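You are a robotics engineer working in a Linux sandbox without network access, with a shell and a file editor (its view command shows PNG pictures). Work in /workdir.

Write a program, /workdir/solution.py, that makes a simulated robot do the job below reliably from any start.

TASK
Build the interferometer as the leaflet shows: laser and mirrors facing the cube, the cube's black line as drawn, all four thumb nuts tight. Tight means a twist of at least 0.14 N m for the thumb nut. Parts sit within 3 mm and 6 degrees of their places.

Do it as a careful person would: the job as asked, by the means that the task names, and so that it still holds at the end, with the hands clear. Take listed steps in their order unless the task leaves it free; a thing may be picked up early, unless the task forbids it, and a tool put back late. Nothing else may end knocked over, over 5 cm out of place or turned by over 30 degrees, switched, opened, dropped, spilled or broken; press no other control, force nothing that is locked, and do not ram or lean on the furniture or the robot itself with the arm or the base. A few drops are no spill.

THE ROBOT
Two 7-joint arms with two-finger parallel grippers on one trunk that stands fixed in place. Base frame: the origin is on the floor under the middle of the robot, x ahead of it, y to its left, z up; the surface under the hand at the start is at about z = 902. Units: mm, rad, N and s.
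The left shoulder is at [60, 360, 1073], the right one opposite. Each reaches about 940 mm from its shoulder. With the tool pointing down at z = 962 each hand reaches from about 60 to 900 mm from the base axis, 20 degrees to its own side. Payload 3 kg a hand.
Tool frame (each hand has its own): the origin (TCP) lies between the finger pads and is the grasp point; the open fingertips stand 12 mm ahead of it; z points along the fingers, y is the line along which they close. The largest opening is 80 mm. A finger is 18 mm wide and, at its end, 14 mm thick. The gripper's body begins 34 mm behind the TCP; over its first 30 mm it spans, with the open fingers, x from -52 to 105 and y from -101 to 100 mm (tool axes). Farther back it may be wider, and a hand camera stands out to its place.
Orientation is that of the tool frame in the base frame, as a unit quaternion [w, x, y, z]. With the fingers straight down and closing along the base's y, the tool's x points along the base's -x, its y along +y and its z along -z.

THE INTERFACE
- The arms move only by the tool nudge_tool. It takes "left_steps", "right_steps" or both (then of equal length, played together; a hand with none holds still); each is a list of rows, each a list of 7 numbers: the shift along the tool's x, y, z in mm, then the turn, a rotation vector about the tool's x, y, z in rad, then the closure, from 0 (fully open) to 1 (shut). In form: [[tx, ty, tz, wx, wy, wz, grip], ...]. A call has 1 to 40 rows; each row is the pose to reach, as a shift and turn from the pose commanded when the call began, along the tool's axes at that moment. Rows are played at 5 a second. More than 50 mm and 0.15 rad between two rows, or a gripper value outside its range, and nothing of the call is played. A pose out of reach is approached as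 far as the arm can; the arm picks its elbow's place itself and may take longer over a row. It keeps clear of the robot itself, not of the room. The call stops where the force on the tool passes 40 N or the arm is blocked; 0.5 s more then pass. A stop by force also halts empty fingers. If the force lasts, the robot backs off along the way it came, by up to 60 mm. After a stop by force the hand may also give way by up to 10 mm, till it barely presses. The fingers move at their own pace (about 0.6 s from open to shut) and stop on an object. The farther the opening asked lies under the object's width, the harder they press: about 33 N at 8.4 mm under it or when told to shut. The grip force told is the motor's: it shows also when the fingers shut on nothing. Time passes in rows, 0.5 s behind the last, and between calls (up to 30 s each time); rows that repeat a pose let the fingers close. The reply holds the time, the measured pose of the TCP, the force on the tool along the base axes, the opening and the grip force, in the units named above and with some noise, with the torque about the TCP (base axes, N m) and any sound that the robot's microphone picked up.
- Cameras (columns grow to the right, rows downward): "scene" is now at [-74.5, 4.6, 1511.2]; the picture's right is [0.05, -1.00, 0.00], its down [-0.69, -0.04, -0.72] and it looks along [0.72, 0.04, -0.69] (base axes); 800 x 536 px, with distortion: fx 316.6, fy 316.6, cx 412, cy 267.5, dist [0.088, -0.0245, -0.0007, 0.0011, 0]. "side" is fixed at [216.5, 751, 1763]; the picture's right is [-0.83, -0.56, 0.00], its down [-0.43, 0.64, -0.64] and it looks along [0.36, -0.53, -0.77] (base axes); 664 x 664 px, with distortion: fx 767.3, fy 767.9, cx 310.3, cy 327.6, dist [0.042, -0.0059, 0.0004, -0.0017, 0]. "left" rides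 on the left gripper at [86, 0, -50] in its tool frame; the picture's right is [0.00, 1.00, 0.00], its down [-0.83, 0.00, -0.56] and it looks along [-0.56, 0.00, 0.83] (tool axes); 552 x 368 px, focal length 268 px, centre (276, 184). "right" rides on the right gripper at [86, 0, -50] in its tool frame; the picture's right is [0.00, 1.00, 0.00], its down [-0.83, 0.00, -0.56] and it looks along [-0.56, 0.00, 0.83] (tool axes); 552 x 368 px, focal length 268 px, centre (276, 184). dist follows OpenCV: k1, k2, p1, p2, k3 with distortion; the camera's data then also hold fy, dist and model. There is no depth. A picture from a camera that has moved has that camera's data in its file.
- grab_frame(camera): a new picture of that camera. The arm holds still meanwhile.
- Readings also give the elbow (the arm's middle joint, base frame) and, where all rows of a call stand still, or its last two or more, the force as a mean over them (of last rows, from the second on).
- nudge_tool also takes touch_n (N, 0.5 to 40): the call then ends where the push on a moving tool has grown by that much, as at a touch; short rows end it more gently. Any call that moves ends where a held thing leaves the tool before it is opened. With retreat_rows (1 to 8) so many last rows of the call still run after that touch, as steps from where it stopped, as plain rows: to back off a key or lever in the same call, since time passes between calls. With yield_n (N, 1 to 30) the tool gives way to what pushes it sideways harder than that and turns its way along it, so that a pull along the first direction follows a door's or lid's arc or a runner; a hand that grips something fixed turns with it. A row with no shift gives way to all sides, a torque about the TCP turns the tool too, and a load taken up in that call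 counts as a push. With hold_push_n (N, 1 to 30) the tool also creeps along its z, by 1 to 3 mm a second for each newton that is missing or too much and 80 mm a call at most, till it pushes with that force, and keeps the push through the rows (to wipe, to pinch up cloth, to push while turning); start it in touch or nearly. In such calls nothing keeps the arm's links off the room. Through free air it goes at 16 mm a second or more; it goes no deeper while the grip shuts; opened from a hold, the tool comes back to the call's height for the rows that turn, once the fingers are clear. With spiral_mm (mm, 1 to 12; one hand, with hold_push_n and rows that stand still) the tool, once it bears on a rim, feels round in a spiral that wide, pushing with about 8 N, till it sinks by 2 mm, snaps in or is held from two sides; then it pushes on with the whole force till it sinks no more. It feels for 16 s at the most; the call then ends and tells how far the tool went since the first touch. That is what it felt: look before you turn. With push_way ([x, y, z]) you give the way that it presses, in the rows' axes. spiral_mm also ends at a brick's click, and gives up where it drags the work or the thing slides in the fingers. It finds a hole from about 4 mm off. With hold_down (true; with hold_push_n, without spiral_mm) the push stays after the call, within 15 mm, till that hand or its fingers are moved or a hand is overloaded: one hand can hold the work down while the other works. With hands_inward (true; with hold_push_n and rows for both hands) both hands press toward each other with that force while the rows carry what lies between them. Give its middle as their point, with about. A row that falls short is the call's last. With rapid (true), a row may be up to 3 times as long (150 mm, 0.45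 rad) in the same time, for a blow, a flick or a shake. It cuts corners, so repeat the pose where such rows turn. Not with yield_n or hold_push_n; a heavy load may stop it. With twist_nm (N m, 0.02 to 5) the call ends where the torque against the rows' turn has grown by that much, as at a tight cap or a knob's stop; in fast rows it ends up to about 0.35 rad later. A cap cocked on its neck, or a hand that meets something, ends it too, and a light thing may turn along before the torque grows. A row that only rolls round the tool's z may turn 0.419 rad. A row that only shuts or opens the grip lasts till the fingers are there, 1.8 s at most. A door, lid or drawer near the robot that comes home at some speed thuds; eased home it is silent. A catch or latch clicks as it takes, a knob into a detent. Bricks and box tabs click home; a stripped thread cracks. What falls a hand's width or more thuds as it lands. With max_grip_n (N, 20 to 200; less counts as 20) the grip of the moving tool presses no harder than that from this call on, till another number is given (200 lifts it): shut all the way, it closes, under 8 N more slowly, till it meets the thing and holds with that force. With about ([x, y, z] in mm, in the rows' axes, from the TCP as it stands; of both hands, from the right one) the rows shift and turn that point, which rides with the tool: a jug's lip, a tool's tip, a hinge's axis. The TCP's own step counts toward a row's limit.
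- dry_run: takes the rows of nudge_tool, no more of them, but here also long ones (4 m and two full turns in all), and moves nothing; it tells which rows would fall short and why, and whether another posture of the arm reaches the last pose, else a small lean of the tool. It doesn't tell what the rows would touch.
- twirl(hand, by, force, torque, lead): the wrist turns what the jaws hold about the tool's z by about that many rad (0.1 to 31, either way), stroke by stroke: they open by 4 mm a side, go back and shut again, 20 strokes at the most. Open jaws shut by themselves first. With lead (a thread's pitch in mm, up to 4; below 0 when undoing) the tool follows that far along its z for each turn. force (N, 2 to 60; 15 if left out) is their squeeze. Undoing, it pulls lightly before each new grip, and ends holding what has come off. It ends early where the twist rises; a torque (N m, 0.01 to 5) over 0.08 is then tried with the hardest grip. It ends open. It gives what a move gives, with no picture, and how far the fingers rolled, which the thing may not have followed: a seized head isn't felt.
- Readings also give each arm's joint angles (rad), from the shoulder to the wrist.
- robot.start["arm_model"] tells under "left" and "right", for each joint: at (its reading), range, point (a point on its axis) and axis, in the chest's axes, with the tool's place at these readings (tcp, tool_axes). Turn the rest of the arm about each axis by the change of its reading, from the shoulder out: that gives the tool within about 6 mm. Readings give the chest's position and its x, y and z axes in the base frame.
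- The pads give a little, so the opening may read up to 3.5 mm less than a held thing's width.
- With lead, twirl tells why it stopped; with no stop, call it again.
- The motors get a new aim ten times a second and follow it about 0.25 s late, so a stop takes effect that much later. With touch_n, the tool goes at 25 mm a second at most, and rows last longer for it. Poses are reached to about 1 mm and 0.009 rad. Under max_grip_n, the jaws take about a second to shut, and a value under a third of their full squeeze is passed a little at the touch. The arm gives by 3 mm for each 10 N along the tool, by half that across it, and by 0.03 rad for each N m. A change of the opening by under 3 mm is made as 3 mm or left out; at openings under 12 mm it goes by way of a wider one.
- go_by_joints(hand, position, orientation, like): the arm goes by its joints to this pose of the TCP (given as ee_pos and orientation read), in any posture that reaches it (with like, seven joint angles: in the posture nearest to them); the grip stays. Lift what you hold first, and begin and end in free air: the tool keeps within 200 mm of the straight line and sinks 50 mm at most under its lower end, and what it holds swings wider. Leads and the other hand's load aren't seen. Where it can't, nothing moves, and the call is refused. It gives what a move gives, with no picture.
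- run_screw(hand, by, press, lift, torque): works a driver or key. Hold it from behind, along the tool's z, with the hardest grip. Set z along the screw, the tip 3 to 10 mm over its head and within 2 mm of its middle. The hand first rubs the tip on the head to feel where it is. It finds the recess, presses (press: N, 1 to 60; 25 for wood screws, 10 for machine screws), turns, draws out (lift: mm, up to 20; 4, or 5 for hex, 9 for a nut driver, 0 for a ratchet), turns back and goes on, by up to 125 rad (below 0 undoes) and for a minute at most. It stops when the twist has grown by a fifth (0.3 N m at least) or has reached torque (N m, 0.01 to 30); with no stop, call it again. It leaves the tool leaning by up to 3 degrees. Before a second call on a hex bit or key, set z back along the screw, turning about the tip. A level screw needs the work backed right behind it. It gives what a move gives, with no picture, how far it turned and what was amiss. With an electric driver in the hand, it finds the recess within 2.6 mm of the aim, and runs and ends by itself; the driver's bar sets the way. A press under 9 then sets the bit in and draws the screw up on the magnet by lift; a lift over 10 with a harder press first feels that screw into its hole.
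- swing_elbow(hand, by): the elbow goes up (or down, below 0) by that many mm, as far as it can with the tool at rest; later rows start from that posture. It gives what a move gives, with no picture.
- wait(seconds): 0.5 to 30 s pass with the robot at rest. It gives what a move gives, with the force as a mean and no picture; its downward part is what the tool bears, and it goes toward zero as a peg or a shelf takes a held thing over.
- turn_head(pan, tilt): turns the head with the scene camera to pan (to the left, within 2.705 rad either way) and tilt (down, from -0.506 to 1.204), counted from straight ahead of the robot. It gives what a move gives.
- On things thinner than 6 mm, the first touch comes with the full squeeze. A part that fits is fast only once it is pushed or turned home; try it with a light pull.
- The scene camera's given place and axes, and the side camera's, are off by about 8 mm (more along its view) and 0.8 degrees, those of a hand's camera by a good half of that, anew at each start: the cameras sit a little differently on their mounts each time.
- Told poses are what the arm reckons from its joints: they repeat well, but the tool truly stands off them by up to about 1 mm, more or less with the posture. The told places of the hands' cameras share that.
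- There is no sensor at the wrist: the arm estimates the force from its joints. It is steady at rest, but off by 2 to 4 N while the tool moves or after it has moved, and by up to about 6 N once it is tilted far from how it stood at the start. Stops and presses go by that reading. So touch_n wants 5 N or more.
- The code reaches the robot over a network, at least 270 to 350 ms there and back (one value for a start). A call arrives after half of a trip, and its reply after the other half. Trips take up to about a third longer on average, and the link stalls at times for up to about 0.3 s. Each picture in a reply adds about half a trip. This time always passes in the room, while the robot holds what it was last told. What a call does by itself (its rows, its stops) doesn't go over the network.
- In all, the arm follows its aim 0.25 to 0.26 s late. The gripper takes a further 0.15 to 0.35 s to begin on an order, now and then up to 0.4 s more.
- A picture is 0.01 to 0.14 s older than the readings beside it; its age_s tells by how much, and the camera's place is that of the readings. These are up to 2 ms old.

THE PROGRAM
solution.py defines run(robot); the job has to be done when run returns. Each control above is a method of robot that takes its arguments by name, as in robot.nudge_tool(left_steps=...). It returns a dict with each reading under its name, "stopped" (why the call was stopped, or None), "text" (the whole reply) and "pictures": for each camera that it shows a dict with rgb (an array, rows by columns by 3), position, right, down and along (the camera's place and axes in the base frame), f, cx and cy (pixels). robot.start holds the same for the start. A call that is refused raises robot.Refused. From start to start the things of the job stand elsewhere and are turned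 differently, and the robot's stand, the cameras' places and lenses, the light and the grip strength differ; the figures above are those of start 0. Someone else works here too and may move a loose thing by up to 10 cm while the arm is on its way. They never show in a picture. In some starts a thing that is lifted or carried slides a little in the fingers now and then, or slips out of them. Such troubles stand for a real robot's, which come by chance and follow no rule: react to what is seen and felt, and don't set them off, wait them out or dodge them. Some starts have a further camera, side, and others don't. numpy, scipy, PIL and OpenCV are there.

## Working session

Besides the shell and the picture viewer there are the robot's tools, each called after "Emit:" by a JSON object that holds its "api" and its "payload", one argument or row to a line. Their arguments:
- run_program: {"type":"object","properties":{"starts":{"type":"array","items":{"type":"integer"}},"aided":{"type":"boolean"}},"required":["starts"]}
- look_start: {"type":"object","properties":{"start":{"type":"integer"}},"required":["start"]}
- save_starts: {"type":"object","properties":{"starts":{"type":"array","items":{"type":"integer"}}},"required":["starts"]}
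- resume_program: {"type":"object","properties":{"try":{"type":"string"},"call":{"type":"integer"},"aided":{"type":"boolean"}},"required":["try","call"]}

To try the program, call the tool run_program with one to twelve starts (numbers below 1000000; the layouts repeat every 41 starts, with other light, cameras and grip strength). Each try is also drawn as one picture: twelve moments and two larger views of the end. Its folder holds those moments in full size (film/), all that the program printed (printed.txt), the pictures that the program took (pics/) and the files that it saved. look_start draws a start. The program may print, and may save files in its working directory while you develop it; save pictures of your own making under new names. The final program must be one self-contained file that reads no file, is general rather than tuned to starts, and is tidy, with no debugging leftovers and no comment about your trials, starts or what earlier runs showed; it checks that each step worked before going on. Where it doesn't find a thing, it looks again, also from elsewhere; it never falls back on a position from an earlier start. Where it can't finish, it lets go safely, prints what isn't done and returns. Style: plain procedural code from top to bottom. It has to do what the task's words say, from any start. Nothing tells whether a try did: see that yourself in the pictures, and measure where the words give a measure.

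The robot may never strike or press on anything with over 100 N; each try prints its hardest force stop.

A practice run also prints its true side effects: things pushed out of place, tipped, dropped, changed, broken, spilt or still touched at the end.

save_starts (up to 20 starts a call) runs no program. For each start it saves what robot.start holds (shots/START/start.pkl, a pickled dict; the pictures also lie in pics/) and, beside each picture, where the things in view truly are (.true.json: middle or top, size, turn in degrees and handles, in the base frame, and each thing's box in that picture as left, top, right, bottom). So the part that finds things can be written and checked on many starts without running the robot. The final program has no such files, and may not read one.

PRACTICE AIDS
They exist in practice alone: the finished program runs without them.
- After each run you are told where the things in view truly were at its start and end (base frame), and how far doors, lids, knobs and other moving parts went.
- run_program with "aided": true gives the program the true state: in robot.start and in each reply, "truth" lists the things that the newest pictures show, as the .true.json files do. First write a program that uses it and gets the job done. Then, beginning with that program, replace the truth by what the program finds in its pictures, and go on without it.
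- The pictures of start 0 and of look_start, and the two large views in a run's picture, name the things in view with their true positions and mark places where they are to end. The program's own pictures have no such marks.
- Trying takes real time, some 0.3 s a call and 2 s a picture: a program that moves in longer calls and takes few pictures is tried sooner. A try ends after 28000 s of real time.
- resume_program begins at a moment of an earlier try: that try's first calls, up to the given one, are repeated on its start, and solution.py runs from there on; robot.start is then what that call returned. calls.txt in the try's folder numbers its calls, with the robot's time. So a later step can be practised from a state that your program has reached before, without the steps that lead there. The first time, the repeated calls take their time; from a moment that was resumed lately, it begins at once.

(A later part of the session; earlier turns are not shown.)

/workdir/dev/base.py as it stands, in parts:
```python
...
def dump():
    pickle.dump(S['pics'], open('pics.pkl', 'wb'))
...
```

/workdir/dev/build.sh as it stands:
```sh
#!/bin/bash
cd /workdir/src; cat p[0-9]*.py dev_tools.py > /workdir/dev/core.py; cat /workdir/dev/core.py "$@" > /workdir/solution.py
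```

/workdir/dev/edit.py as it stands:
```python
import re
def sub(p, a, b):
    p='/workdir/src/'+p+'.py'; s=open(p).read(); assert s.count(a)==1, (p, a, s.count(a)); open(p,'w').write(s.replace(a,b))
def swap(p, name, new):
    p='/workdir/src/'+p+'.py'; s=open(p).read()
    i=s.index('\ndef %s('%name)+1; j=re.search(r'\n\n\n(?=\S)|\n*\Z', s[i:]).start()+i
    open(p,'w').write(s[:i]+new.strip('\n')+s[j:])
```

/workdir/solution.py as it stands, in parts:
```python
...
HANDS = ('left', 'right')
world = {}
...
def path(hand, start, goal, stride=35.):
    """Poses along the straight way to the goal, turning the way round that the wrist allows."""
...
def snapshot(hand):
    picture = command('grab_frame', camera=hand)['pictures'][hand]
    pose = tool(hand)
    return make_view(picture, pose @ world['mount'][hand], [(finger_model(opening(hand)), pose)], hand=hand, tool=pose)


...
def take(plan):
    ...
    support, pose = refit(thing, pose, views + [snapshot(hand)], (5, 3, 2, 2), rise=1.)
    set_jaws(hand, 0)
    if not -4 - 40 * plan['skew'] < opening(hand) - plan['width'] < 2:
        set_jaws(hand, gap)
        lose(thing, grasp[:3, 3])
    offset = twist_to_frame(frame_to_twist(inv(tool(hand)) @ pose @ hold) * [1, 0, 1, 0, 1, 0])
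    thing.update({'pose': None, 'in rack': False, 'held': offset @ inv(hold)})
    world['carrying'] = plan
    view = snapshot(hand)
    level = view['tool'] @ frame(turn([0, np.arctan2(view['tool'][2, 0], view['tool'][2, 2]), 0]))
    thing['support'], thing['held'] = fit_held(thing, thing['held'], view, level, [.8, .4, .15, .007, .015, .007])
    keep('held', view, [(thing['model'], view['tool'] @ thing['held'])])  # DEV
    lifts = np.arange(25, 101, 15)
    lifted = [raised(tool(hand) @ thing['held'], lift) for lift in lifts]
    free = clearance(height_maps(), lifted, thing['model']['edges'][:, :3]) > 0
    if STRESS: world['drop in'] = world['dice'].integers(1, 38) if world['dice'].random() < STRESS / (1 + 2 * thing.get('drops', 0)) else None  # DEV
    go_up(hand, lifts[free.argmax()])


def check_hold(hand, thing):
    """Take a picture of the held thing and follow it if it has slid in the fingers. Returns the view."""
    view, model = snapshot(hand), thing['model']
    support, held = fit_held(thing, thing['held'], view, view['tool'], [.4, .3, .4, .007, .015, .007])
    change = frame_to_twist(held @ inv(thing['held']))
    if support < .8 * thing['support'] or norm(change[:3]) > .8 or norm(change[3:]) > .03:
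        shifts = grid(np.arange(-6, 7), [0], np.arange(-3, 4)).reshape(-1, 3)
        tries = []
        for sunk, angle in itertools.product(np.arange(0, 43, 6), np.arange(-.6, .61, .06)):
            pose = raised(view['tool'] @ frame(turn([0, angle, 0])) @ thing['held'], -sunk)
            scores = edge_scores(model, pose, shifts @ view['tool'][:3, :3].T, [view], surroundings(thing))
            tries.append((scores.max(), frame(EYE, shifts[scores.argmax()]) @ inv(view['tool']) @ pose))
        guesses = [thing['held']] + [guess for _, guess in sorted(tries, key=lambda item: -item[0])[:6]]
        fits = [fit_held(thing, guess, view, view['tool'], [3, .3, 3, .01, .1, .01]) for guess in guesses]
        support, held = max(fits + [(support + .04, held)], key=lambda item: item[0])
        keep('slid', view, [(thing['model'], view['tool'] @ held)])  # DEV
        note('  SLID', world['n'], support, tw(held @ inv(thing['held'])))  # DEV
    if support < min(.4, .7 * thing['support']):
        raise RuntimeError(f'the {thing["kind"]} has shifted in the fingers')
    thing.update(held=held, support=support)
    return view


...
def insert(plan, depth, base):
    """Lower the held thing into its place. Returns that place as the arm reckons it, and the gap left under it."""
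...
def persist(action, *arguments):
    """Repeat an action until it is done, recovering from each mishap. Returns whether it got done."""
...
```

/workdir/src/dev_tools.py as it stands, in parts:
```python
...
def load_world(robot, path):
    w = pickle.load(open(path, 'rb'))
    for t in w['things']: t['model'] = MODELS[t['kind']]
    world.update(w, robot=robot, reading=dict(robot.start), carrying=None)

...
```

```bash
cd /workdir && for s in 59 64 70; do echo == $s; awk '/^4 mirror/{f=1} f{print} /SPIRAL/{if(f) exit}' runs/034_start$s/log.txt | cut -c1-130 | head -40; ls runs/034_start$s | grep -E "^k0(3[5-9]|4[0-9])" | tr '\n' ' '; done
```

```text
== 59
4 mirror cell right True 0.64 9.0 [ 0. -9. 43.] tilts [1. 0.]  
  fit 38 0.86 86.0 [ 0.6 -0.8  0.1 -0.6 -1.   1.3]
  fit 39 0.82 166.0 [-0.1 -1.5  1.  -0.5 -0.  -0.4]
  held 8.6 0.77 76.0 [-0.1  0.6 -0.  -0.3  0.2  0.1]
  held 8.6 0.28 92.0 [-0.1 -0.   0.  -0.1 -0.4  0. ]
  held 8.6 0.81 51.0 [-3.7  0.1  2.6 -0.1  1.4 -0. ]
  held 8.6 0.83 63.0 [-3.5  0.2 10.  -0.1 -8.6 -0.2]
  held 8.6 0.8 74.0 [ -1.9   0.2  10.9  -0.2 -11.9  -0.2]
  held 8.6 0.76 74.0 [ -0.4   0.2  10.3  -0.2 -13.3  -0.3]
  held 8.6 0.82 72.0 [-2.2  0.2  6.3  0.1 -6.  -0.2]
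  held 8.6 0.71 76.0 [ -0.8   0.2   9.4  -0.3 -20.6   0. ]
  held 8.6 0.66 80.0 [  1.2   0.2   9.4  -0.3 -20.1   0.1]
  SLID 41 0.83 [-3.5  0.2 10.  -0.1 -8.6 -0.2]
  held 8.6 0.67 66.0 [-0.   0.1 -0.  -0.2 -0.1  0. ]
  target 42 0.98 571.0 [-1.26  0.46 -0.36] [-0.2 -0.3 -0.  -0.  -0.1  0.5]
   lower stopped in row 15 (right hand): the force on the tool changed by as much as was asked; the commanded pose now lies on the
  SPIRAL 14.18 stopped in row 2 (right hand): it sank and bears again, or is held from two sides; the commanded pose is now the me
k035_fit.jpg k036_above.jpg k037_fit.jpg k038_fit.jpg k039_fit.jpg k040_held.jpg k041_slid.jpg k042_above.jpg k043_slid.jpg k044_above.jpg k045_above.jpg k046_fit.jpg k047_fit.jpg k048_fit.jpg k049_held.jpg == 64
4 mirror cell right True 0.41 9.0 [ 0.  0. 43.] tilts [1. 0.]  
  fit 40 0.76 86.0 [ 0.3  0.1  0.1 -1.  -0.7  0.5]
  fit 41 0.76 164.0 [-0.   0.6 -0.6 -0.1 -0.2  0.4]
  held 8.6 0.79 54.0 [-0.2  0.2  0.   0.  -0.2  0.1]
  held 8.6 0.58 74.0 [-0.  -0.   0.1  0.1 -0.1 -0. ]
  held 8.6 0.63 74.0 [-1.  -0.   0.5  0.   1.3  0. ]
  held 8.6 0.56 78.0 [ 0.   0.   4.  -0.4 -5.3 -0. ]
  held 8.6 0.54 78.0 [ 0.8 -0.   0.6  0.1 -2.3 -0.1]
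  held 8.6 0.71 78.0 [  0.7   0.2   8.5  -0.4 -11.4   0.3]
  held 8.6 0.67 80.0 [  0.9   0.4  13.3  -0.3 -16.6   0.4]
  held 8.6 0.6 84.0 [  5.1   0.3   8.8  -0.2 -17.8   0.5]
  held 8.6 0.73 78.0 [ -0.3   0.2   9.5  -0.5 -11.1   0.3]
  SLID 43 0.73 [ -0.3   0.2   9.5  -0.5 -11.1   0.3]
  held 8.7 0.57 78.0 [ 0.  -0.2 -0.   0.2  0.  -0.1]
  held 8.7 0.6 78.0 [ 0.9 -0.2 -1.2  0.5 -0.1 -0.3]
  held 8.7 0.61 80.0 [ 2.2 -0.2 -1.1  0.5 -1.7 -0.4]
  held 8.7 0.65 78.0 [ 1.2 -0.2 -3.3  0.4  1.5 -0.3]
  held 8.7 0.57 80.0 [ 3.5 -0.2  2.7  0.5 -6.2 -0.4]
  held 8.7 0.51 76.0 [-0.9 -0.2 -4.5  0.1  5.2 -0.2]
  held 8.7 0.56 82.0 [ 5.3 -0.2 -2.1  0.5 -4.4 -0.4]
  held 8.7 0.58 78.0 [ 1.3 -0.2  1.7  0.5 -2.9 -0.3]
  SLID 44 0.65 [ 1.2 -0.2 -3.3  0.4  1.5 -0.3]
  target 45 0.96 555.0 [ 0.06  0.24 -0.71] [-0.2 -0.5 -0.   0.  -0.   0.5]
   lower stopped in row 13 (right hand): the force on the tool changed by as much as was asked; the commanded pose now lies on the
  SPIRAL 14.48 stopped in row 2 (right hand): it sank and bears again, or is held from two sides; the commanded pose is now the me
k035_held.jpg k036_above.jpg k037_fit.jpg k038_above.jpg k039_fit.jpg k040_fit.jpg k041_fit.jpg k042_held.jpg k043_slid.jpg k044_slid.jpg k045_above.jpg k046_above.jpg k047_slid.jpg k048_slid.jpg k049_above.jpg == 70
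4 mirror cell right True 1.13 9.0 [ 0.   -9.78 48.9 ] tilts [16. 15.]  
  fit 40 0.72 86.0 [ 0.9  1.8 -0.1  0.6 -0.9  0.4]
  fit 41 0.64 132.0 [ 0.4 -0.1  0.1  0.  -0.8 -0.6]
  held 8.6 0.45 46.0 [-0.1  0.4  0.  -0.1 -0.1  0.1]
  held 8.6 0.6 64.0 [-0.3 -0.  -0.   0.  -0.5 -0. ]
  held 8.6 0.6 64.0 [ 0.1 -0.  -0.   0.2  0.1 -0. ]
  target 43 0.91 726.0 [-0.28  0.76  1.07] [ 0.1  0.5 -0.  -0.  -0.   0.7]
   lower stopped in row 9 (right hand): the force on the tool changed by as much as was asked; the commanded pose now lies on the 
  SPIRAL 23.12 stopped in row 2 (right hand): it sank and bears again, or is held from two sides; the commanded pose is now the me
k035_held.jpg k036_above.jpg k037_fit.jpg k038_above.jpg k039_fit.jpg k040_fit.jpg k041_fit.jpg k042_held.jpg k043_above.jpg k044_fit.jpg k045_fit.jpg k046_fit.jpg k047_held.jpg k048_slid.jpg k049_above.jpg 
```

```bash
cd /workdir && python3 - <<'P'
import cv2, numpy as np
fs=['034_start59/k040_held','034_start59/k041_slid','034_start64/k043_slid','034_start64/k048_slid','034_start70/k042_held','034_start70/k043_above']
ims=[cv2.imread(f'runs/{f}.jpg')[60:736, 330:780] for f in fs]
cv2.imwrite('v/cells.png', np.vstack([np.hstack(ims[:3]), np.hstack(ims[3:])]))
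P
```

```text
(no output)
```

View /workdir/v/cells.png

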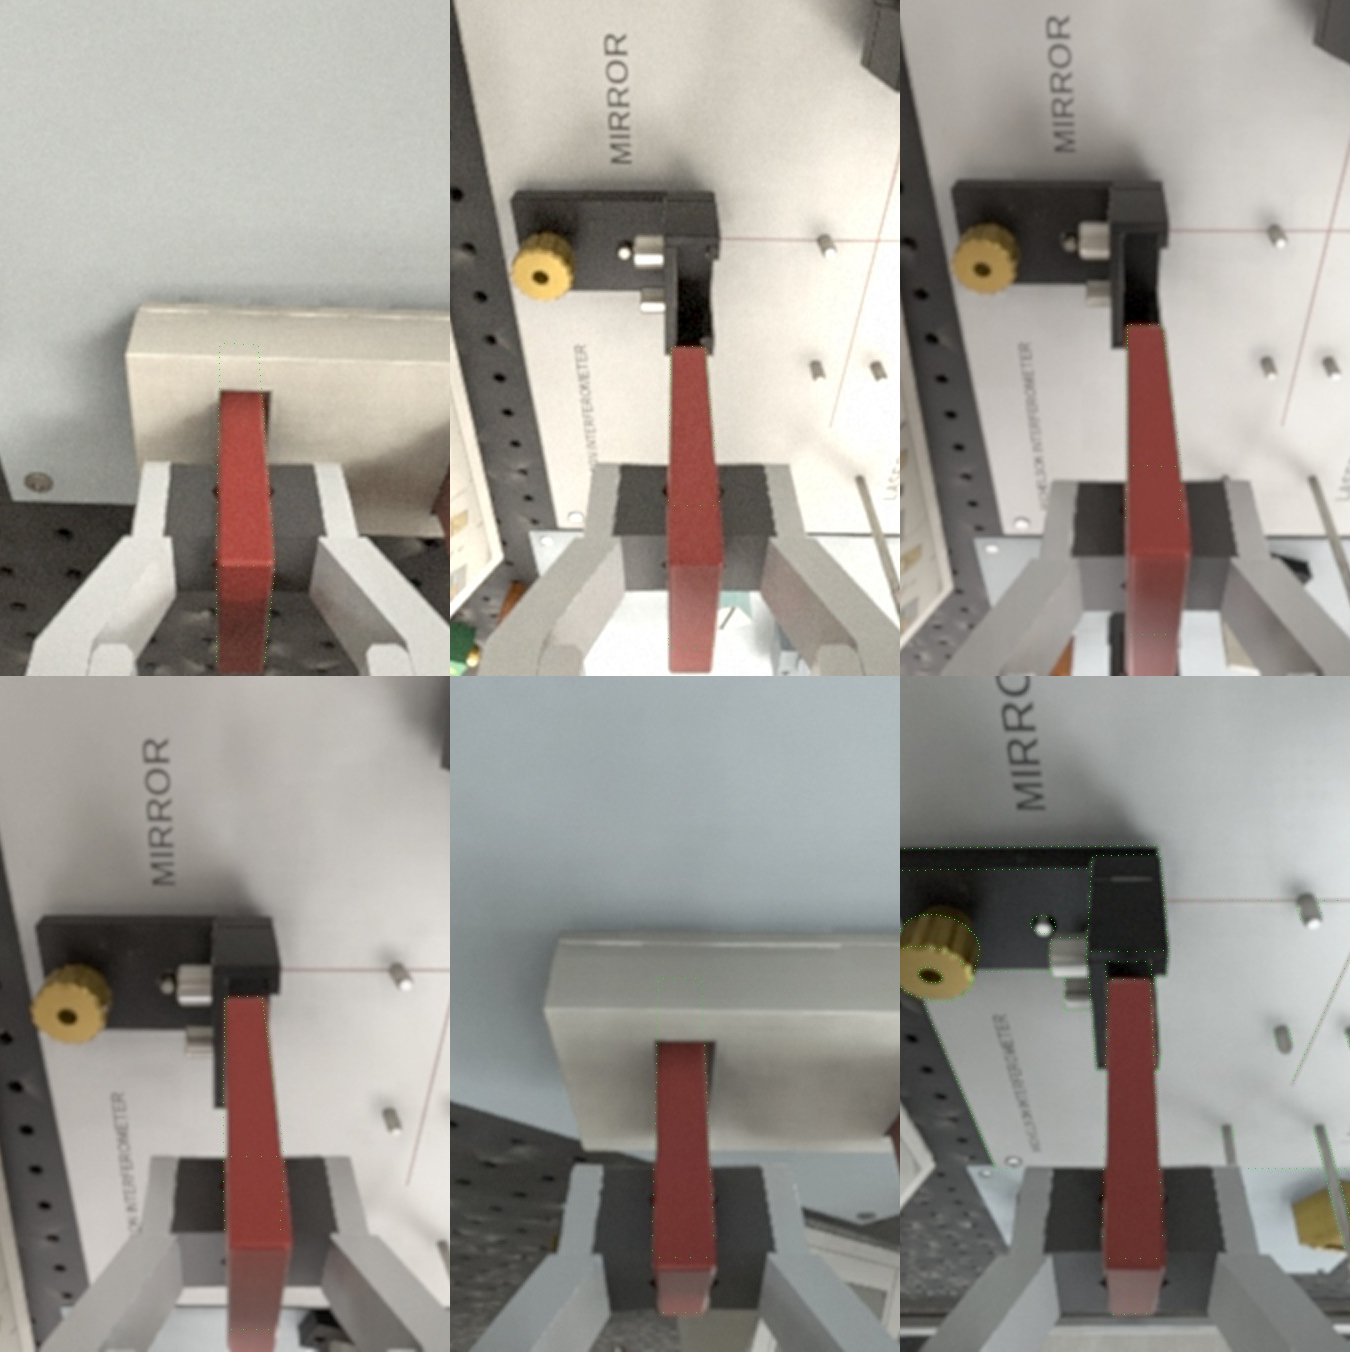

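```bash
cd /workdir && cat src/p3.py
```

```text
# Pictures and edge fitting

def finger_model(width):
    half = width / 2
    return make_model(mirrored((-10, 10, half - .5, half + 15, -12, 13), [1])
                      + mirrored((-12, 12, half + 5, half + 30, -34, -8), [1]), spacing=100.)


def told_camera(picture):
    axes = np.array([picture['right'], picture['down'], picture['along']]).T
    return frame(Rotation.from_matrix(axes).as_matrix(), picture['position'])


def make_view(picture, camera, screens=(), **more):
    """A picture without distortion, prepared for edge search. Screens are (model, pose) pairs that hide things."""
    rgb = np.ascontiguousarray(picture['rgb'])
    f, centre = picture['f'], np.array([picture['cx'], picture['cy']]) - .5
    if np.any(picture.get('dist', 0)):
        lens = np.array([[f, 0, centre[0]], [0, picture.get('fy', f), centre[1]], [0, 0, 1]])
        plain = np.array([[f, 0, centre[0]], [0, f, centre[1]], [0, 0, 1]])
        rgb = cv2.undistort(rgb, lens, np.array(picture['dist'], float), None, plain)
    image = np.sqrt(rgb.astype(np.float32) + 8) * 9.24
    grey = image.mean(2, keepdims=True)
    image = grey + .7 * (image - grey)
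    return dict(rgb=rgb, image=image, camera=camera, f=f, centre=centre, screens=list(screens), **more)


def project(view, points):
    """Pixels of points given in the camera's frame."""
    return points[..., :2] / np.maximum(points[..., 2:], 1.) * view['f'] + view['centre']


def sample(image, pixel, method=cv2.INTER_LINEAR):
    pixel = pixel.astype(np.float32)
    return cv2.remap(image, pixel[..., 0], pixel[..., 1], method, borderMode=cv2.BORDER_REPLICATE)


def in_picture(view, points):
    place = carry(inv(view['camera']), points)
    pixel = project(view, place)
    return (place[..., 2] > 20) & (pixel > 4).all(-1) & (pixel < np.array(view['rgb'].shape[1::-1]) - 5).all(-1)


def unhidden(view, points, others=()):
    """Which points of the room the view shows past its screens and other (model, pose) pairs."""
    shown = in_picture(view, points)
    eye = view['camera'][:3, 3]
    for model, pose in list(others) + view['screens']:
        rays, middle = unit(points - eye), carry(pose, model['middle']) - eye
        near = shown & (norm(np.cross(rays, middle), axis=1) < model['radius'])
        if near.any():
            shown[near] = ~blocked(model, carry(inv(pose), points[near]), carry(inv(pose), eye))
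    return shown


def visible_edges(model, pose, view, others=()):
    """The model's edge samples that the view shows."""
    eye = carry(inv(pose), view['camera'][:3, 3])
    rows = [model['edges']]
    for axis, centre, radius, low, high in model['rods']:
        offset = np.delete(eye, axis) - centre
        half_arc = np.arccos(min(radius / max(norm(offset), 1e-6), 1.))
        levels = np.arange(low + 1, high - .5, 2.)
        for angle in np.arctan2(offset[1], offset[0]) + np.array([-half_arc, half_arc]):
            radial = np.insert([np.cos(angle), np.sin(angle)], axis, 0)
            points = np.insert(np.array(centre, float), axis, 0) + radius * radial + np.outer(levels, EYE[axis])
            rows.append(np.c_[points, np.tile(np.r_[EYE[axis], radial, radial, OUTLINE], (len(levels), 1))])
    rows = np.vstack(rows)
    sight = unit(eye - rows[:, :3])
    face1, face2, sort = (sight * rows[:, 6:9]).sum(1), (sight * rows[:, 9:12]).sum(1), rows[:, 12]
    facing = np.where(sort == CONVEX, np.maximum(face1, face2) > .05, np.minimum(face1, face2) > .15)
    rows = rows[(facing | (sort == OUTLINE)) & (abs((sight * rows[:, 3:6]).sum(1)) < .96)]
    lifted = carry(pose, rows[:, :3] + .3 * (rows[:, 6:9] + rows[:, 9:12]))
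    return rows[unhidden(view, lifted, [(model, pose)] + list(others))]


def edge_pixels(rows, to_camera, view):
    """Pixels of edge samples and the edges' unit normals in the picture."""
    pixel = project(view, carry(to_camera, rows[:, :3]))
    along = unit(project(view, carry(to_camera, rows[:, :3] + .1 * rows[:, 3:6])) - pixel)
    return pixel, along[:, ::-1] * [-1, 1]


def match_edges(view, pixel, normal, is_line, reach):
    """The best step of brightness or colour (or thin dark line) across each edge sample: offset and strength."""
    steps = np.arange(-reach - 2, reach + 2.1, .5)
    across = pixel[:, None] + steps[:, None] * normal[:, None]
    along = normal[:, None, ::-1] * [-1, 1]
    profile = np.mean([sample(view['image'], across + k * along, cv2.INTER_CUBIC) for k in range(-2, 3)], 0)
    step = norm(profile[:, 5:-1] + profile[:, 4:-2] - profile[:, 2:-4] - profile[:, 1:-5], axis=2) / 2
    dip = (profile[:, 6:] + profile[:, :-6] - 2 * profile[:, 3:-3])[..., 1:].mean(2)
    response = np.where(is_line[:, None], dip, step)
    before, at, after = response[:, :-2], response[:, 1:-1], response[:, 2:]
    strength = np.where((at >= before) & (at > after), np.maximum(at, 0), 0)
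    offset = steps[4:-4] + np.clip(.25 * (before - after) / np.minimum(before - 2 * at + after, -1e-6), -.5, .5)
    best = (np.sqrt(strength) * np.exp(-1.4 * (offset / reach) ** 2)).argmax(1)[:, None]
    return np.take_along_axis(offset, best, 1)[:, 0], np.take_along_axis(strength, best, 1)[:, 0]


def spread(slide, rise, tilt, spin):
    """How far a fit may move a pose along and about each of its axes."""
    return np.array([slide, slide, rise, tilt, tilt, spin])


FIXED = spread(1e-3, 1e-3, 1e-5, 1e-5)
ARM_WOBBLE = spread(.4, .4, .0012, .0012)
STEADY = spread(.15, .15, .0007, .0007)
ON_MOUNT = spread(.8, .8, .002, .002)


def moved_by(state, bodies, views):
    """Poses of bodies and cameras after the twists in a fit's state: one a body, one a view and one for the mount."""
    moves = [twist_to_frame(twist) for twist in state]
    return ([pivot @ move @ inv(pivot) @ pose for (_, pose, pivot, _), move in zip(bodies, moves)],
            [view['camera'] @ moves[-1] @ move for view, move in zip(views, moves[len(bodies):])])


def fit(bodies, views, reaches, others=(), wobble=ARM_WOBBLE, mount=FIXED):
    """Move bodies and cameras until the bodies' edges lie on the edges in the views.

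    A body is (model, pose, pivot, spread): it may move about the pivot frame by about its spread. Each camera may
    move by the wobble, and all together on their mount. Reaches are the search widths in pixels, one a round.
    The result tells for each body how many edge samples were seen, and the share of them that match (its support).
    """
    count = len(bodies)
    stiffness = np.concatenate([body[3] for body in bodies] + [wobble] * len(views) + [mount]) ** -2.
    state = np.zeros((count + len(views) + 1, 6))
    poses, cameras = moved_by(state, bodies, views)
    for reach in reaches:
        matches = []
        for b, v in itertools.product(range(count), range(len(views))):
            rest = [(bodies[k][0], poses[k]) for k in range(count) if k != b] + list(others)
            rows = visible_edges(bodies[b][0], poses[b], dict(views[v], camera=cameras[v]), rest)
            if len(rows):
                pixel, normal = edge_pixels(rows, inv(cameras[v]) @ poses[b], views[v])
                offset, strength = match_edges(views[v], pixel, normal, rows[:, 12] == LINE, reach)
                matches.append((b, v, rows[:, :3], pixel + offset[:, None] * normal, normal, strength))
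        for tolerance in max(reach / 4, .4) * np.array([2, 1.4, 1, 1]):
            matrix, vector = np.diag(stiffness), -stiffness * state.ravel()
            seen, matched = np.zeros(count), np.zeros(count)
            for b, v, points, goal, normal, strength in matches:
                place = carry(inv(cameras[v]) @ poses[b], points)
                miss = ((goal - project(views[v], place)) * normal).sum(1)
                slope = np.c_[normal, -(normal * place[:, :2]).sum(1) / place[:, 2]] * views[v]['f'] / place[:, 2:]
                to_pivot = inv(bodies[b][2]) @ cameras[v]
                pull = slope @ to_pivot[:3, :3].T
                by_camera = -np.c_[slope, np.cross(place, slope)]
                jacobian = np.c_[pull, np.cross(carry(to_pivot, place) - state[b, :3], pull), by_camera, by_camera]
                clarity = strength ** 2 / (strength ** 2 + 36)
                weight = clarity / (1 + (miss / tolerance) ** 2) ** 1.5 / (2 * tolerance) ** 2
                index = (6 * np.array([b, count + v, len(state) - 1])[:, None] + np.arange(6)).ravel()
                matrix[np.ix_(index, index)] += jacobian.T @ (jacobian * weight[:, None])
                vector[index] += jacobian.T @ (miss * weight)
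                seen[b] += len(miss)
                matched[b] += (strength ** 2 / (strength ** 2 + 9) * (abs(miss) < .8)).sum()
            state += np.linalg.solve(matrix, vector).reshape(-1, 6)
            poses, cameras = moved_by(state, bodies, views)
    support = matched / np.maximum(seen, 20)
    return dict(poses=poses, cameras=cameras, mount=twist_to_frame(state[-1]), seen=seen, support=support)


def guess_plate(views, around, span):
    """Match the light plate, mats and leaflet against the dark table in a top view of the pictures."""
    step = 4.
    xs, ys = np.arange(-220 - span, 240 + span, step), np.arange(-500 - span, 550 + span, step)
    margin = int(span / step)
    local = grid(xs, ys, [0])[:, :, 0]
    pattern = np.zeros(local.shape[:2], np.float32)
    for x0, x1, y0, y1 in MAT_AREAS + [PLATE_AREA, (185, 300, -185, 235)]:
        pattern[(local[..., 0] > x0) & (local[..., 0] < x1) & (local[..., 1] > y0) & (local[..., 1] < y1)] = 1
    best = (0., around)
    for yaw in np.radians(np.arange(-9, 9.1, 1.5)):
        pose = around @ upright(0, 0, 0, yaw)
        points = carry(pose, local - 6 * UP)
        total, number = 0, 0
        for view in views:
            shown = in_picture(view, points)
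            grey = sample(view['rgb'], project(view, carry(inv(view['camera']), points))).mean(2)
            total, number = total + shown * (np.minimum(grey / np.percentile(grey[shown], 80), 1) - .6), number + shown
        top = (total / np.maximum(number, 1)).astype(np.float32)
        score = cv2.matchTemplate(top, pattern[margin:-margin, margin:-margin], cv2.TM_CCOEFF_NORMED)
        i, j = np.unravel_index(score.argmax(), score.shape)
        if score[i, j] > best[0]:
            best = (score[i, j], pose @ upright((i - margin) * step, (j - margin) * step, 0))
    return best
```

```bash
cd /workdir && sed -n '/^def circle/,$p' src/p1.py; ls runs/034_start64/pics | sed -n '1,4p;200,204p'; grep -n "def snapshot" -A22 src/p5.py
```

```text
def circle(axis, centre, radius, level, count):
    """Points, tangents and outward directions round a circle."""
    angles = (np.arange(count) + .5) * 2 * np.pi / count
    first, second = np.delete(EYE, axis, 0)
    radial = np.outer(np.cos(angles), first) + np.outer(np.sin(angles), second)
    middle = np.insert(np.array(centre, float), axis, level)
    return middle + radius * radial, np.cross(EYE[axis], radial), radial


CONVEX, CONCAVE, FLAT, OUTLINE, LINE = range(5)


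def make_model(boxes=(), rods=(), holes=(), marks=(), spacing=2., **more):
    """A body made of boxes and rods, with samples of its edges, hole rims and printed marks.

    A rod is (axis, centre, radius, low, high), a hole (axis, centre, radius, level, side) and a mark
    (start, end, face normal, type). An edge sample holds place, direction, the normals of two faces and its type.
    """
    model = dict(boxes=np.array(boxes, float).reshape(-1, 3, 2), rods=list(rods), **more)
    rows = []
    for box, axis, i, j in itertools.product(model['boxes'], range(3), (0, 1), (0, 1)):
        a, b = [k for k in range(3) if k != axis]
        count = max(1, round((box[axis, 1] - box[axis, 0]) / spacing))
        points = np.empty((count, 3))
        points[:, axis] = box[axis, 0] + (np.arange(count) + .5) / count * (box[axis, 1] - box[axis, 0])
        points[:, a], points[:, b] = box[a, i], box[b, j]
        n1, n2 = EYE[a] * (2 * i - 1), EYE[b] * (2 * j - 1)
        beside1, beside2, across = [inside(model, points + .2 * way) for way in (n1 - n2, n2 - n1, n1 + n2)]
        for keep, m1, m2, sort in ((~beside1 & ~beside2 & ~across, n1, n2, CONVEX),
                                   (beside1 & ~beside2 & across, -n1, n2, CONCAVE),
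                                   (~beside1 & beside2 & across, n1, -n2, CONCAVE)):
            rows += [np.r_[point, EYE[axis], m1, m2, sort] for point in points[keep]]
    model['pieces'] = [grid(*box).reshape(-1, 3) for box in model['boxes']]
    for axis, centre, radius, low, high in model['rods']:
        model['pieces'].append(np.vstack([circle(axis, centre, radius, level, 24)[0] for level in (low, high)]))
        for level, side in ((low, -1), (high, 1)):
            for point, way, out in zip(*circle(axis, centre, radius, level, max(10, round(8 * radius / spacing)))):
                if not inside(model, (point + .2 * (out + side * EYE[axis]))[None])[0]:
                    rows.append(np.r_[point, way, out, side * EYE[axis], CONVEX])
    for axis, centre, radius, level, side in holes:
        for point, way, _ in zip(*circle(axis, centre, radius, level, max(14, round(8 * radius / spacing)))):
            rows.append(np.r_[point, way, side * EYE[axis], side * EYE[axis], FLAT])
    for start, end, normal, sort in marks:
        along = np.subtract(end, start)
        count = max(1, round(norm(along) / spacing))
        rows += [np.r_[start + along * (k + .5) / count, unit(along), normal, normal, sort] for k in range(count)]
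    model['edges'] = np.array(rows).reshape(-1, 13)
    model['corners'] = np.vstack(model['pieces'])
    model['middle'] = (model['corners'].min(0) + model['corners'].max(0)) / 2
    model['radius'] = norm(model['corners'] - model['middle'], axis=1).max()
    return model


def filling(model):
    """Points spread evenly through a model's body."""
    if 'filling' not in model:
        cells = grid(*np.linspace(model['corners'].min(0), model['corners'].max(0), 25).T).reshape(-1, 3)
        model['filling'] = cells[inside(model, cells)]
    return model['filling']


def centre_of_mass(model):
    if 'centre of mass' not in model:
        model['centre of mass'] = filling(model).mean(0)
    return model['centre of mass']


def blocked(model, points, eye):
    """Which of the points the model hides from the eye (all in the model's frame)."""
    rays = eye - points
    rays = np.where(abs(rays) < 1e-9, 1e-9, rays)
    spans = (model['boxes'][None] - points[:, None, :, None]) / rays[:, None, :, None]
    enter, leave = spans.min(3).max(2), spans.max(3).min(2)
    hit = ((enter < leave) & (leave > 0) & (enter < 1)).any(1)
    for axis, centre, radius, low, high in model['rods']:
        offset, way = np.delete(points, axis, 1) - centre, np.delete(rays, axis, 1)
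        a, b = (way ** 2).sum(1), (offset * way).sum(1)
        root = np.sqrt(np.maximum(b * b - a * ((offset ** 2).sum(1) - radius ** 2), 0))
        ends = (np.array([low, high]) - points[:, axis, None]) / rays[:, axis, None]
        enter, leave = np.maximum((-b - root) / a, ends.min(1)), np.minimum((-b + root) / a, ends.max(1))
        hit |= (enter < leave) & (leave > 0) & (enter < 1)
    return hit


000_left.json
000_left.png
000_right.json
000_right.png
552_left.png
554_left.json
554_left.png
559_left.json
559_left.png
```

```bash
cd /workdir && ls runs/034_start64 | grep -v -E "^(k|w)[0-9]" ; sed -n '330,345p' runs/034_start64/calls.txt | cut -c1-200; ls runs/034_start64 | grep ^w; ls runs/034_start64/pics | grep -E "^3[0-9][0-9].*png" | tr '\n' ' '; cat runs/034_start64/pics/$(ls runs/034_start64/pics | grep -E "^3[0-9][0-9].*json" | head -1); grep -n "def snapshot" -A14 src/p*.py; grep -n "def edge_scores" -A26 src/p*.py; grep -n "def surroundings" -A16 src/p*.py
```

```text
calls.txt
film
film.png
log.txt
pics
printed.txt
solution.py
330 1056.9 s nudge_tool
331 1057.2 s grab_frame
332 1058.8 s nudge_tool
333 1059.1 s grab_frame
334 1060.8 s nudge_tool
335 1066.0 s nudge_tool
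336 1069.2 s nudge_tool
337 1069.5 s grab_frame
338 1071.6 s nudge_tool
339 1071.9 s grab_frame
340 1073.9 s nudge_tool
341 1075.3 s nudge_tool
342 1076.7 s nudge_tool
343 1078.1 s nudge_tool
344 1081.5 s nudge_tool
345 1096.5 s nudge_tool
w0058_0.pkl
w0086_1.pkl
w0112_2.pkl
w0135_2.pkl
w0222_3.pkl
w0244_3.pkl
w0323_4.pkl
w0377_4.pkl
w0382_4.pkl
w0418_5.pkl
w0443_6.pkl
w0462_6.pkl
w0489_7.pkl
w0514_8.pkl
w0541_9.pkl
w0560_9.pkl
w0584_10.pkl
w0606_11.pkl
w0632_11.pkl
w0715_12.pkl
w0746_12.pkl
w0811_13.pkl
w0840_14.pkl
w0869_15.pkl
372_left.png 376_right.png 380_right.png 382_right.png 387_right.png 389_right.png 399_right.png {"position": [698.7, -58.4, 1055.2], "right": [0.6704, -0.742, 0.0039], "down": [-0.6181, -0.5555, 0.5562], "along": [-0.4106, -0.3754, -0.831], "f": 268.0, "cx": 276.0, "cy": 184.0, "age_s": 0.03}src/p4.py:184:def snapshot(hand):
src/p4.py-185-    picture = command('grab_frame', camera=hand)['pictures'][hand]
src/p4.py-186-    pose = tool(hand)
src/p4.py-187-    return make_view(picture, pose @ world['mount'][hand], [(finger_model(opening(hand)), pose)], hand=hand, tool=pose)
src/p4.py-188-
src/p4.py-189-
src/p4.py-190-def azimuth(hand, point):
src/p4.py-191-    """The direction from an arm's shoulder to a point."""
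src/p4.py-192-    way = point - world['arms'][hand][0]
src/p4.py-193-    return np.arctan2(way[1], way[0])
src/p4.py-194-
src/p4.py-195-
src/p4.py-196-def side_of(hand):
src/p4.py-197-    return 1 if hand == 'left' else -1
src/p4.py-198-
src/p7.py:122:def edge_scores(model, pose, shifts, views, others=()):
src/p7.py-123-    """How well the model's edges meet edges in the views at each of the shifts from a pose."""
src/p7.py-124-    total, count = np.zeros(len(shifts)), 20
src/p7.py-125-    for view in views:
src/p7.py-126-        rows = visible_edges(model, pose, view, others)
src/p7.py-127-        rows = rows[::len(rows) // 80 + 1]
src/p7.py-128-        to_camera = inv(view['camera'])
src/p7.py-129-        normal = edge_pixels(rows, to_camera @ pose, view)[1]
src/p7.py-130-        layer = np.round(np.arctan2(normal[:, 1], normal[:, 0]) * 8 / np.pi).astype(int) % 8
src/p7.py-131-        pixel = project(view, carry(to_camera @ pose, rows[:, :3]) + (shifts @ to_camera[:3, :3].T)[:, None])
src/p7.py-132-        column, row = [np.clip(pixel[..., k] + .5, 0, view['rgb'].shape[1 - k] - 1).astype(int) for k in (0, 1)]
src/p7.py-133-        total += edge_maps(view)[layer, row, column].sum(1, dtype=float)
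src/p7.py-134-        count += len(rows)
src/p7.py-135-    return total / count
src/p7.py-136-
src/p7.py-137-
src/p7.py-138-def rests(model):
src/p7.py-139-    """The rotations in which a part can lie on flat ground, upright first."""
src/p7.py-140-    if 'rests' not in model:
src/p7.py-141-        hull, centre, downs = ConvexHull(model['corners']), centre_of_mass(model), [-UP]
src/p7.py-142-        for *normal, offset in hull.equations:
src/p7.py-143-            foot = centre - np.multiply(normal, np.dot(normal, centre) + offset)
src/p7.py-144-            alike = [turn([0, 0, k * 2 * np.pi / model['turns']]) @ normal for k in range(model['turns'])]
src/p7.py-145-            stable = (hull.equations[:, :3] @ foot + hull.equations[:, 3]).max() < 1e-6
src/p7.py-146-            if stable and np.inner(alike, downs).max() < .98:
src/p7.py-147-                downs.append(np.array(normal))
src/p7.py-148-        model['rests'] = [turn(swing(down, -UP)) for down in downs]
src/p5.py:50:def surroundings(*without):
src/p5.py-51-    """Everything that can hide a part from a camera."""
src/p5.py-52-    return solids(*without) + [(LEAFLET, world['leaflet'] @ LEAFLET_LEAN), (PLATE_BODY, world['plate'])]
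src/p5.py-53-
src/p5.py-54-
src/p5.py-55-def height_maps(*without):
src/p5.py-56-    """For each margin, how high the hand has to stay above each place of the bench."""
src/p5.py-57-    x, y = np.ogrid[:MAP_SIZE[0], :MAP_SIZE[1]]
src/p5.py-58-    x, y = x + MAP_CORNER[0], y + MAP_CORNER[1]
src/p5.py-59-    ground = ground_level(x, y).astype(np.float32)
src/p5.py-60-    height = np.full(MAP_SIZE, -50, np.float32)
src/p5.py-61-    for area, level in FURNITURE:
src/p5.py-62-        height[within(area, x, y)] = level
src/p5.py-63-    to_leaflet = inv(world['leaflet']) @ world['plate']
src/p5.py-64-    behind, beside = [row[0] * x + row[1] * y + row[3] for row in to_leaflet[:2]]
src/p5.py-65-    slope = np.minimum((behind + 1) * LEAFLET_LEAN[2, 2] / LEAFLET_LEAN[0, 2], 262) + TABLE_LEVEL
src/p5.py-66-    height = np.where(within(LEAFLET_AREA, behind, beside), slope, height).astype(np.float32)
```

```bash
cd /workdir && cat > /tmp/e.py <<'P'
import sys; sys.path.insert(0,'/workdir/dev')
from edit import *
sub('p8', """    view, model = snapshot(hand), thing['model']
    support, held =""", """    view, model = snapshot(hand), thing['model']
    dump_hold('check', view, thing)  # DEV
    support, held =""")
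sub('p8', """    view = snapshot(hand)
    level =""", """    view = snapshot(hand)
    dump_hold('take', view, thing)  # DEV
    level =""")
P
python3 /tmp/e.py; cat >> src/dev_tools.py <<'P'

def dump_hold(tag, view, thing):
    w = {k: v for k, v in world.items() if k in ('plate', 'leaflet', 'rack', 'mount', 'arms')}
    w['things'] = [{k: v for k, v in t.items() if k != 'model'} for t in world['things']]
    d = dict(tag=tag, world=w, index=[t is thing for t in world['things']].index(True), rgb=view['rgb'], tool=view['tool'], hand=view['hand'],
             opening=opening(view['hand']), truth=world['last'].get('truth'))
    pickle.dump(d, open(f"h{world.get('calls', 0):04d}_{tag}.pkl", 'wb'))
P
cat > src/tail_step.py <<'P'

def run(robot):
    load_world(robot, WORLD)
    world['closure'] = {h: 1 - round(opening(h)) / 80 for h in HANDS}
    for number in NUMBERS:
        print(number, persist(work_on, number))
P
ls runs/034_start59/w*_4.pkl runs/034_start70/w*_[45].pkl; dev/build.sh tail_step.py; echo "WORLD, NUMBERS = '/workdir/runs/034_start64/w0323_4.pkl', (4, 5)" >> solution.py
```

```text
runs/034_start59/w0316_4.pkl
runs/034_start59/w0377_4.pkl
runs/034_start70/w0344_4.pkl
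runs/034_start70/w0392_5.pkl
runs/034_start70/w0457_5.pkl
```

Emit:
{"api": "resume_program", "payload": {
  "try": "034_start64",
  "call": 323,
  "aided": true
}}

```text
start 64: the program ran to its end; ended at 1342 s after 128 calls; force stops 0; side effects: none; picture: runs/035_start64/film.png
truly, at the start (base frame, mm): cell mount middle [567.0, -331.0, 924.0], turned 71.0 degrees; cell mount middle [395.0, -219.0, 922.0], turned 56.0 degrees; mirror cell middle [664.0, -289.0, 933.0], turned -88.0 degrees; mirror cell middle [667.0, -344.0, 933.0], turned -88.0 degrees; lens cell middle [662.0, -234.0, 933.0], turned -88.0 degrees; lens holder middle [698.0, 331.0, 924.0], turned -120.0 degrees; prism table middle [552.0, 496.0, 918.0], turned 118.0 degrees; splitter cube middle [701.0, 452.0, 915.0], turned -93.0 degrees; viewing screen middle [633.0, 252.0, 936.0], turned 159.0 degrees; laser riser middle [480.0, 368.0, 917.0], turned -48.0 degrees; laser head middle [953.0, 409.0, 914.0], turned 59.0 degrees; clamp bridge middle [781.0, 359.0, 920.0], turned -104.0 degrees; thumb nut middle [430.0, 45.0, 910.0], turned -137.0 degrees; thumb nut middle [683.0, -456.0, 910.0], turned -108.0 degrees; thumb nut middle [498.0, -105.0, 910.0], turned -111.0 degrees; thumb nut middle [745.0, -338.0, 912.0], turned -57.0 degrees
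truly, at the end (base frame, mm): cell mount middle [738.0, 12.0, 934.0], turned 0.0 degrees; cell mount middle [635.0, -91.0, 934.0], turned -89.0 degrees; mirror cell middle [637.0, -62.0, 972.0], turned -84.0 degrees; mirror cell middle [710.0, 13.0, 959.0], turned 0.0 degrees; lens cell middle [662.0, -234.0, 933.0], turned -88.0 degrees; lens holder middle [698.0, 331.0, 924.0], turned -120.0 degrees; prism table middle [552.0, 496.0, 918.0], turned 118.0 degrees; splitter cube middle [701.0, 452.0, 915.0], turned -93.0 degrees; viewing screen middle [633.0, 252.0, 936.0], turned 159.0 degrees; laser riser middle [480.0, 368.0, 917.0], turned -48.0 degrees; laser head middle [953.0, 409.0, 914.0], turned 59.0 degrees; clamp bridge middle [781.0, 359.0, 920.0], turned -104.0 degrees; thumb nut middle [762.0, 13.0, 932.0], turned -92.0 degrees; thumb nut middle [635.0, -114.0, 932.0], turned -112.0 degrees; thumb nut middle [498.0, -105.0, 910.0], turned -111.0 degrees; thumb nut middle [745.0, -338.0, 912.0], turned -57.0 degrees
Trouble: the mirror cell does not go into its place.
4 True
5 True
```

```bash
cd /workdir && cut -c1-190 runs/035_start64/log.txt; ls runs/035_start64
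```

```text
4 mirror cell right True 0.41 9.0 [ 0.  0. 43.] tilts [1. 0.]  
  fit 40 0.82 86.0 [ 0.6  0.7 -0.  -0.4 -0.8  0.7]
  fit 41 0.74 164.0 [ 0.1 -0.5  0.4  0.1  0.  -0.8]
  held 8.6 0.67 58.0 [-0.1  0.3  0.  -0.  -0.1  0.1]
  held 8.6 0.51 78.0 [ 0.  -0.   0.1  0.2  0.  -0.2]
  held 8.6 0.58 76.0 [-0.3 -0.  -0.3  0.3  1.2 -0.2]
  held 8.6 0.58 78.0 [-0.4 -0.   1.9 -0.  -1.7 -0.2]
  held 8.6 0.64 76.0 [-1.9 -0.   1.3  0.1  2.3 -0.1]
  held 8.6 0.64 76.0 [-3.1  0.   2.4 -0.1  3.2 -0.1]
  held 8.6 0.61 78.0 [ 0.2  0.1  6.7 -0.4 -8.8  0. ]
  held 8.6 0.58 82.0 [  0.9   0.4  16.2  -0.1 -19.5   0.3]
  held 8.6 0.79 76.0 [-3.4  0.3 10.3 -0.5 -7.1  0.2]
  SLID 43 0.79 [-3.4  0.3 10.3 -0.5 -7.1  0.2]
  held 8.6 0.47 74.0 [-0.1 -0.  -0.  -0.1 -0.1 -0. ]
  held 8.6 0.55 75.0 [-0.3 -0.1 -1.1 -0.1  1.1 -0. ]
  held 8.6 0.7 78.0 [ 3.1 -0.2 -2.8  0.4 -1.4 -0.3]
  held 8.6 0.59 76.0 [ 1.7 -0.2 -3.5  0.1  0.9 -0.2]
  held 8.6 0.54 74.0 [-0.1 -0.1 -3.4  0.1  3.1 -0.1]
  held 8.6 0.58 78.0 [ 3.7 -0.2  2.1  0.5 -6.2 -0.3]
  held 8.6 0.62 80.0 [ 5.4 -0.3 -2.7  0.4 -4.2 -0.4]
  held 8.6 0.62 74.0 [-1.8  0.1  2.7 -0.3 -0.4  0. ]
  SLID 44 0.7 [ 3.1 -0.2 -2.8  0.4 -1.4 -0.3]
  target 45 0.97 567.0 [ 0.13  0.23 -0.39] [-0.2 -0.4 -0.1  0.1 -0.1  0.5]
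   lower stopped in row 14 (right hand): the force on the tool changed by as much as was asked; the commanded pose now lies on the row's line, as far along as the tool got 16.65 [-1.4, 1.2, 
  SPIRAL 13.65 stopped in row 2 (right hand): it sank and bears again, or is held from two sides; the commanded pose is now the measured one [-7.26  0.39  5.17] [ 0.2  6.6  7.4  0.2 -0.6  0.
   lower stopped in row 5 (right hand): the force on the tool changed by as much as was asked; the commanded pose now lies on the row's line, as far along as the tool got 10.25 [-2.0, 0.9, 0
  gap 7.25 [-2.0, 0.9, 0.6]
  held 8.6 0.58 78.0 [ 0.2  0.1  0.1 -0.3  0.7  0. ]
  held 8.6 0.63 78.0 [ 0.  -0.1 -0.1  0.2  0.1 -0.1]
  target 46 0.97 538.0 [-0.44  0.41 -0.36] [-0.2 -0.5 -0.  -0.  -0.   0.5]
   lower stopped in row 14 (right hand): the force on the tool changed by as much as was asked; the commanded pose now lies on the row's line, as far along as the tool got 15.71 [-3.2, 2.0, 
  SPIRAL 12.71 None [-8.05  1.21  5.07] [ 0.   7.1  6.6  0.1 -1.  -0.8]
   lower stopped in row 5 (right hand): the force on the tool changed by as much as was asked; the commanded pose now lies on the row's line, as far along as the tool got 9.31 [-0.5, 1.4, -0
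  gap 6.31 [-0.5, 1.4, -0.1]
  held 8.6 0.68 78.0 [-0.   0.1  0.  -0.4  0.2  0.1]
  held 8.6 0.46 78.0 [ 0.  -0.1  0.   0.1  0.  -0.1]
  held 8.6 0.48 78.0 [-0.2 -0.1 -1.2  0.2  1.6 -0.1]
  held 8.6 0.63 82.0 [ 2.8 -0.1 -2.6  0.4 -1.3 -0.3]
  held 8.6 0.68 78.0 [ 0.5 -0.1 -3.7  0.3  2.9 -0.2]
  held 8.6 0.59 83.0 [ 4.6 -0.2 -1.5  0.2 -4.6 -0.4]
  held 8.6 0.54 78.0 [-0.5 -0.1 -3.1  0.3  3.9 -0.2]
  held 8.6 0.49 82.0 [ 4.2 -0.1 -2.5  0.5 -8.1 -0.4]
  held 8.6 0.56 84.0 [ 2.8 -0.1 -3.7  0.4 -4.5 -0.2]
  SLID 47 0.68 [ 0.5 -0.1 -3.7  0.3  2.9 -0.2]
  target 48 0.96 534.0 [-0.38  0.57 -0.33] [-0.1 -0.4 -0.   0.  -0.   0.4]
   lower stopped in row 12 (right hand): the force on the tool changed by as much as was asked; the commanded pose now lies on the row's line, as far along as the tool got 18.93 [-1.4, 1.4, 
  SPIRAL 15.93 stopped in row 2 (right hand): it sank and bears again, or is held from two sides; the commanded pose is now the measured one [-5.6  -0.68  5.54] [ 0.6  5.5  9.9  0.1  0.7 -0.
   lower stopped in row 5 (right hand): the force on the tool changed by as much as was asked; the commanded pose now lies on the row's line, as far along as the tool got 12.83 [-0.8, 0.2, -
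  gap 9.83 [-0.8, 0.2, -0.5]
TROUBLE (4,): the mirror cell does not go into its place 367 [-128.8  414.7  321.6] [ 76.    7.7 106.4]
  fit 49 0.79 106.0 [ 0.5 -2.1 -0.  -0.2 -0.8  0.1]
  ways 8.0 [-0. -0.  0.  8.] [8] red
4 mirror cell left True 0.39 9.0 [ 0.  0. 43.] tilts [1. 0.]  
  fit 50 0.95 106.0 [-0.3 -4.7  0.1 -0.4  0.9 -0.2]
  fit 51 0.99 186.0 [-0.  -0.9  0.  -0.7 -0.1  0. ]
  held 8.6 0.99 72.0 [ 0.1 -0.1  0.   0.4 -0.8 -0. ]
  held 8.7 0.94 72.0 [-0.  -0.   0.1 -0.1  0.   0. ]
  held 8.7 0.93 72.0 [ 0.1 -0.  -0.  -0.1  0.   0. ]
  target 53 0.99 453.0 [ 0.22  0.45 -1.01] [-0.1 -0.1 -0.   0.1 -0.  -0.3]
  gap 1.05 [-0.9, -0.7, 1.7]
  fit 54 0.96 76.0 [0.3 0.2 0.4 0.3 0.2 0.3]
  ways 8.0 [-0. -0.  0.  8.] [8] red
5 mirror cell right True 0.43 9.0 [ 0.  0. 43.] tilts [1. 0.]  
  fit 55 0.71 86.0 [-0.3 -0.5  0.  -0.8 -0.3  1.5]
  fit 56 0.69 164.0 [ 0.6 -0.5 -0.2 -1.1 -0.6 -0.4]
  held 8.6 0.61 56.0 [ 0.   0.3  0.  -0.1  0.1  0.1]
  held 8.6 0.33 76.0 [-0.   0.  -0.  -0.1 -0.1  0. ]
  held 8.6 0.63 76.0 [-2.1  0.   1.1  0.  -0.5 -0.2]
  held 8.6 0.67 74.0 [-2.5  0.   0.7  0.1  0.7 -0.2]
  held 8.6 0.37 94.0 [ 0.5 -0.  -1.4 -0.1 -2.3  0.2]
  held 8.6 0.67 72.0 [-4.1  0.   2.2 -0.   1.9 -0.1]
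  held 8.6 0.55 82.0 [  2.9   0.2   8.8  -0.1 -18.    0.4]
  held 8.6 0.72 76.0 [-2.4  0.1  6.5 -0.4 -7.6  0.1]
  held 8.6 0.78 74.0 [ -4.2   0.3  12.7  -0.4 -11.9   0.2]
  SLID 58 0.78 [ -4.2   0.3  12.7  -0.4 -11.9   0.2]
  held 8.6 0.51 74.0 [-0.  -0.  -0.  -0.1  0.1 -0. ]
  held 8.6 0.47 74.0 [ 0.3 -0.1 -1.6 -0.1  1.  -0.1]
  held 8.6 0.66 76.0 [ 2.8 -0.2 -0.9  0.4 -2.2 -0.2]
  held 8.6 0.62 80.0 [ 5.7 -0.2 -1.   0.6 -5.1 -0.3]
  held 8.6 0.5 74.0 [-0.7 -0.1 -1.6 -0.1  2.1 -0.1]
  held 8.6 0.53 74.0 [-1.2 -0.1 -4.2  0.1  4.9 -0.1]
  held 8.6 0.53 74.0 [-1.7  0.1  4.  -0.3 -1.3 -0.1]
  held 8.6 0.58 78.0 [ 4.2 -0.2  3.2  0.6 -6.6 -0.2]
  SLID 59 0.66 [ 2.8 -0.2 -0.9  0.4 -2.2 -0.2]
  target 60 0.95 463.0 [-0.45  0.31 -0.83] [ 0.2 -0.4 -0.   0.1 -0.   1.3]
   lower stopped in row 17 (right hand): the force on the tool changed by as much as was asked; the commanded pose now lies on the row's line, as far along as the tool got 11.34 [-0.9, 0.0, 
  SPIRAL 8.34 None [-5.37 -0.71  1.92] [ 1.   4.7  5.3 -0.7 -0.  -1.5]
   lower stopped in row 5 (right hand): the force on the tool changed by as much as was asked; the commanded pose now lies on the row's line, as far along as the tool got 7.54 [-1.6, 1.1, -0
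  gap 4.54 [-1.6, 1.1, -0.3]
  held 8.6 0.56 76.0 [ 0.1  0.2  0.1 -0.   0.5  0.1]
  held 8.7 0.49 76.0 [ 0.1 -0.2  0.   0.3  0.2 -0.1]
  target 61 0.93 548.0 [-0.13  0.39 -0.22] [ 0.  -0.4  0.  -0.1  0.1  1.4]
   lower stopped in row 20 (right hand): the force on the tool changed by as much as was asked; the commanded pose now lies on the row's line, as far along as the tool got 8.46 [-0.4, 0.9, 1
  SPIRAL 5.46 None [-4.22 -0.    1.79] [-0.1  3.5  2.8 -1.1 -0.3  3.9]
   lower stopped in row 4 (right hand): the force on the tool changed by as much as was asked; the commanded pose now lies on the row's line, as far along as the tool got 5.36 [-2.2, 1.0, -0
  gap 2.36 [-2.2, 1.0, -0.4]
  fit 62 0.89 75.0 [ 1.  -0.9 -0.1 -0.   1.6  2.1]
  ways 8.0 [-0. -0.  0.  8.] [8] red
calls.txt
film
film.png
h0333_take.pkl
h0337_check.pkl
h0339_check.pkl
h0347_check.pkl
h0349_check.pkl
h0358_check.pkl
h0360_check.pkl
h0386_take.pkl
h0390_check.pkl
h0392_check.pkl
h0420_take.pkl
h0424_check.pkl
h0426_check.pkl
h0439_check.pkl
h0441_check.pkl
k040_fit.jpg
k041_fit.jpg
k042_held.jpg
k043_slid.jpg
k044_slid.jpg
k045_above.jpg
k046_above.jpg
k047_slid.jpg
k048_above.jpg
k049_fit.jpg
k050_fit.jpg
k051_fit.jpg
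k052_held.jpg
k053_above.jpg
k054_fit.jpg
k055_fit.jpg
k056_fit.jpg
k057_held.jpg
k058_slid.jpg
k059_slid.jpg
k060_above.jpg
k061_above.jpg
k062_fit.jpg
log.txt
pics
printed.txt
solution.py
w0323_4.pkl
w0376_4.pkl
w0411_5.pkl
```

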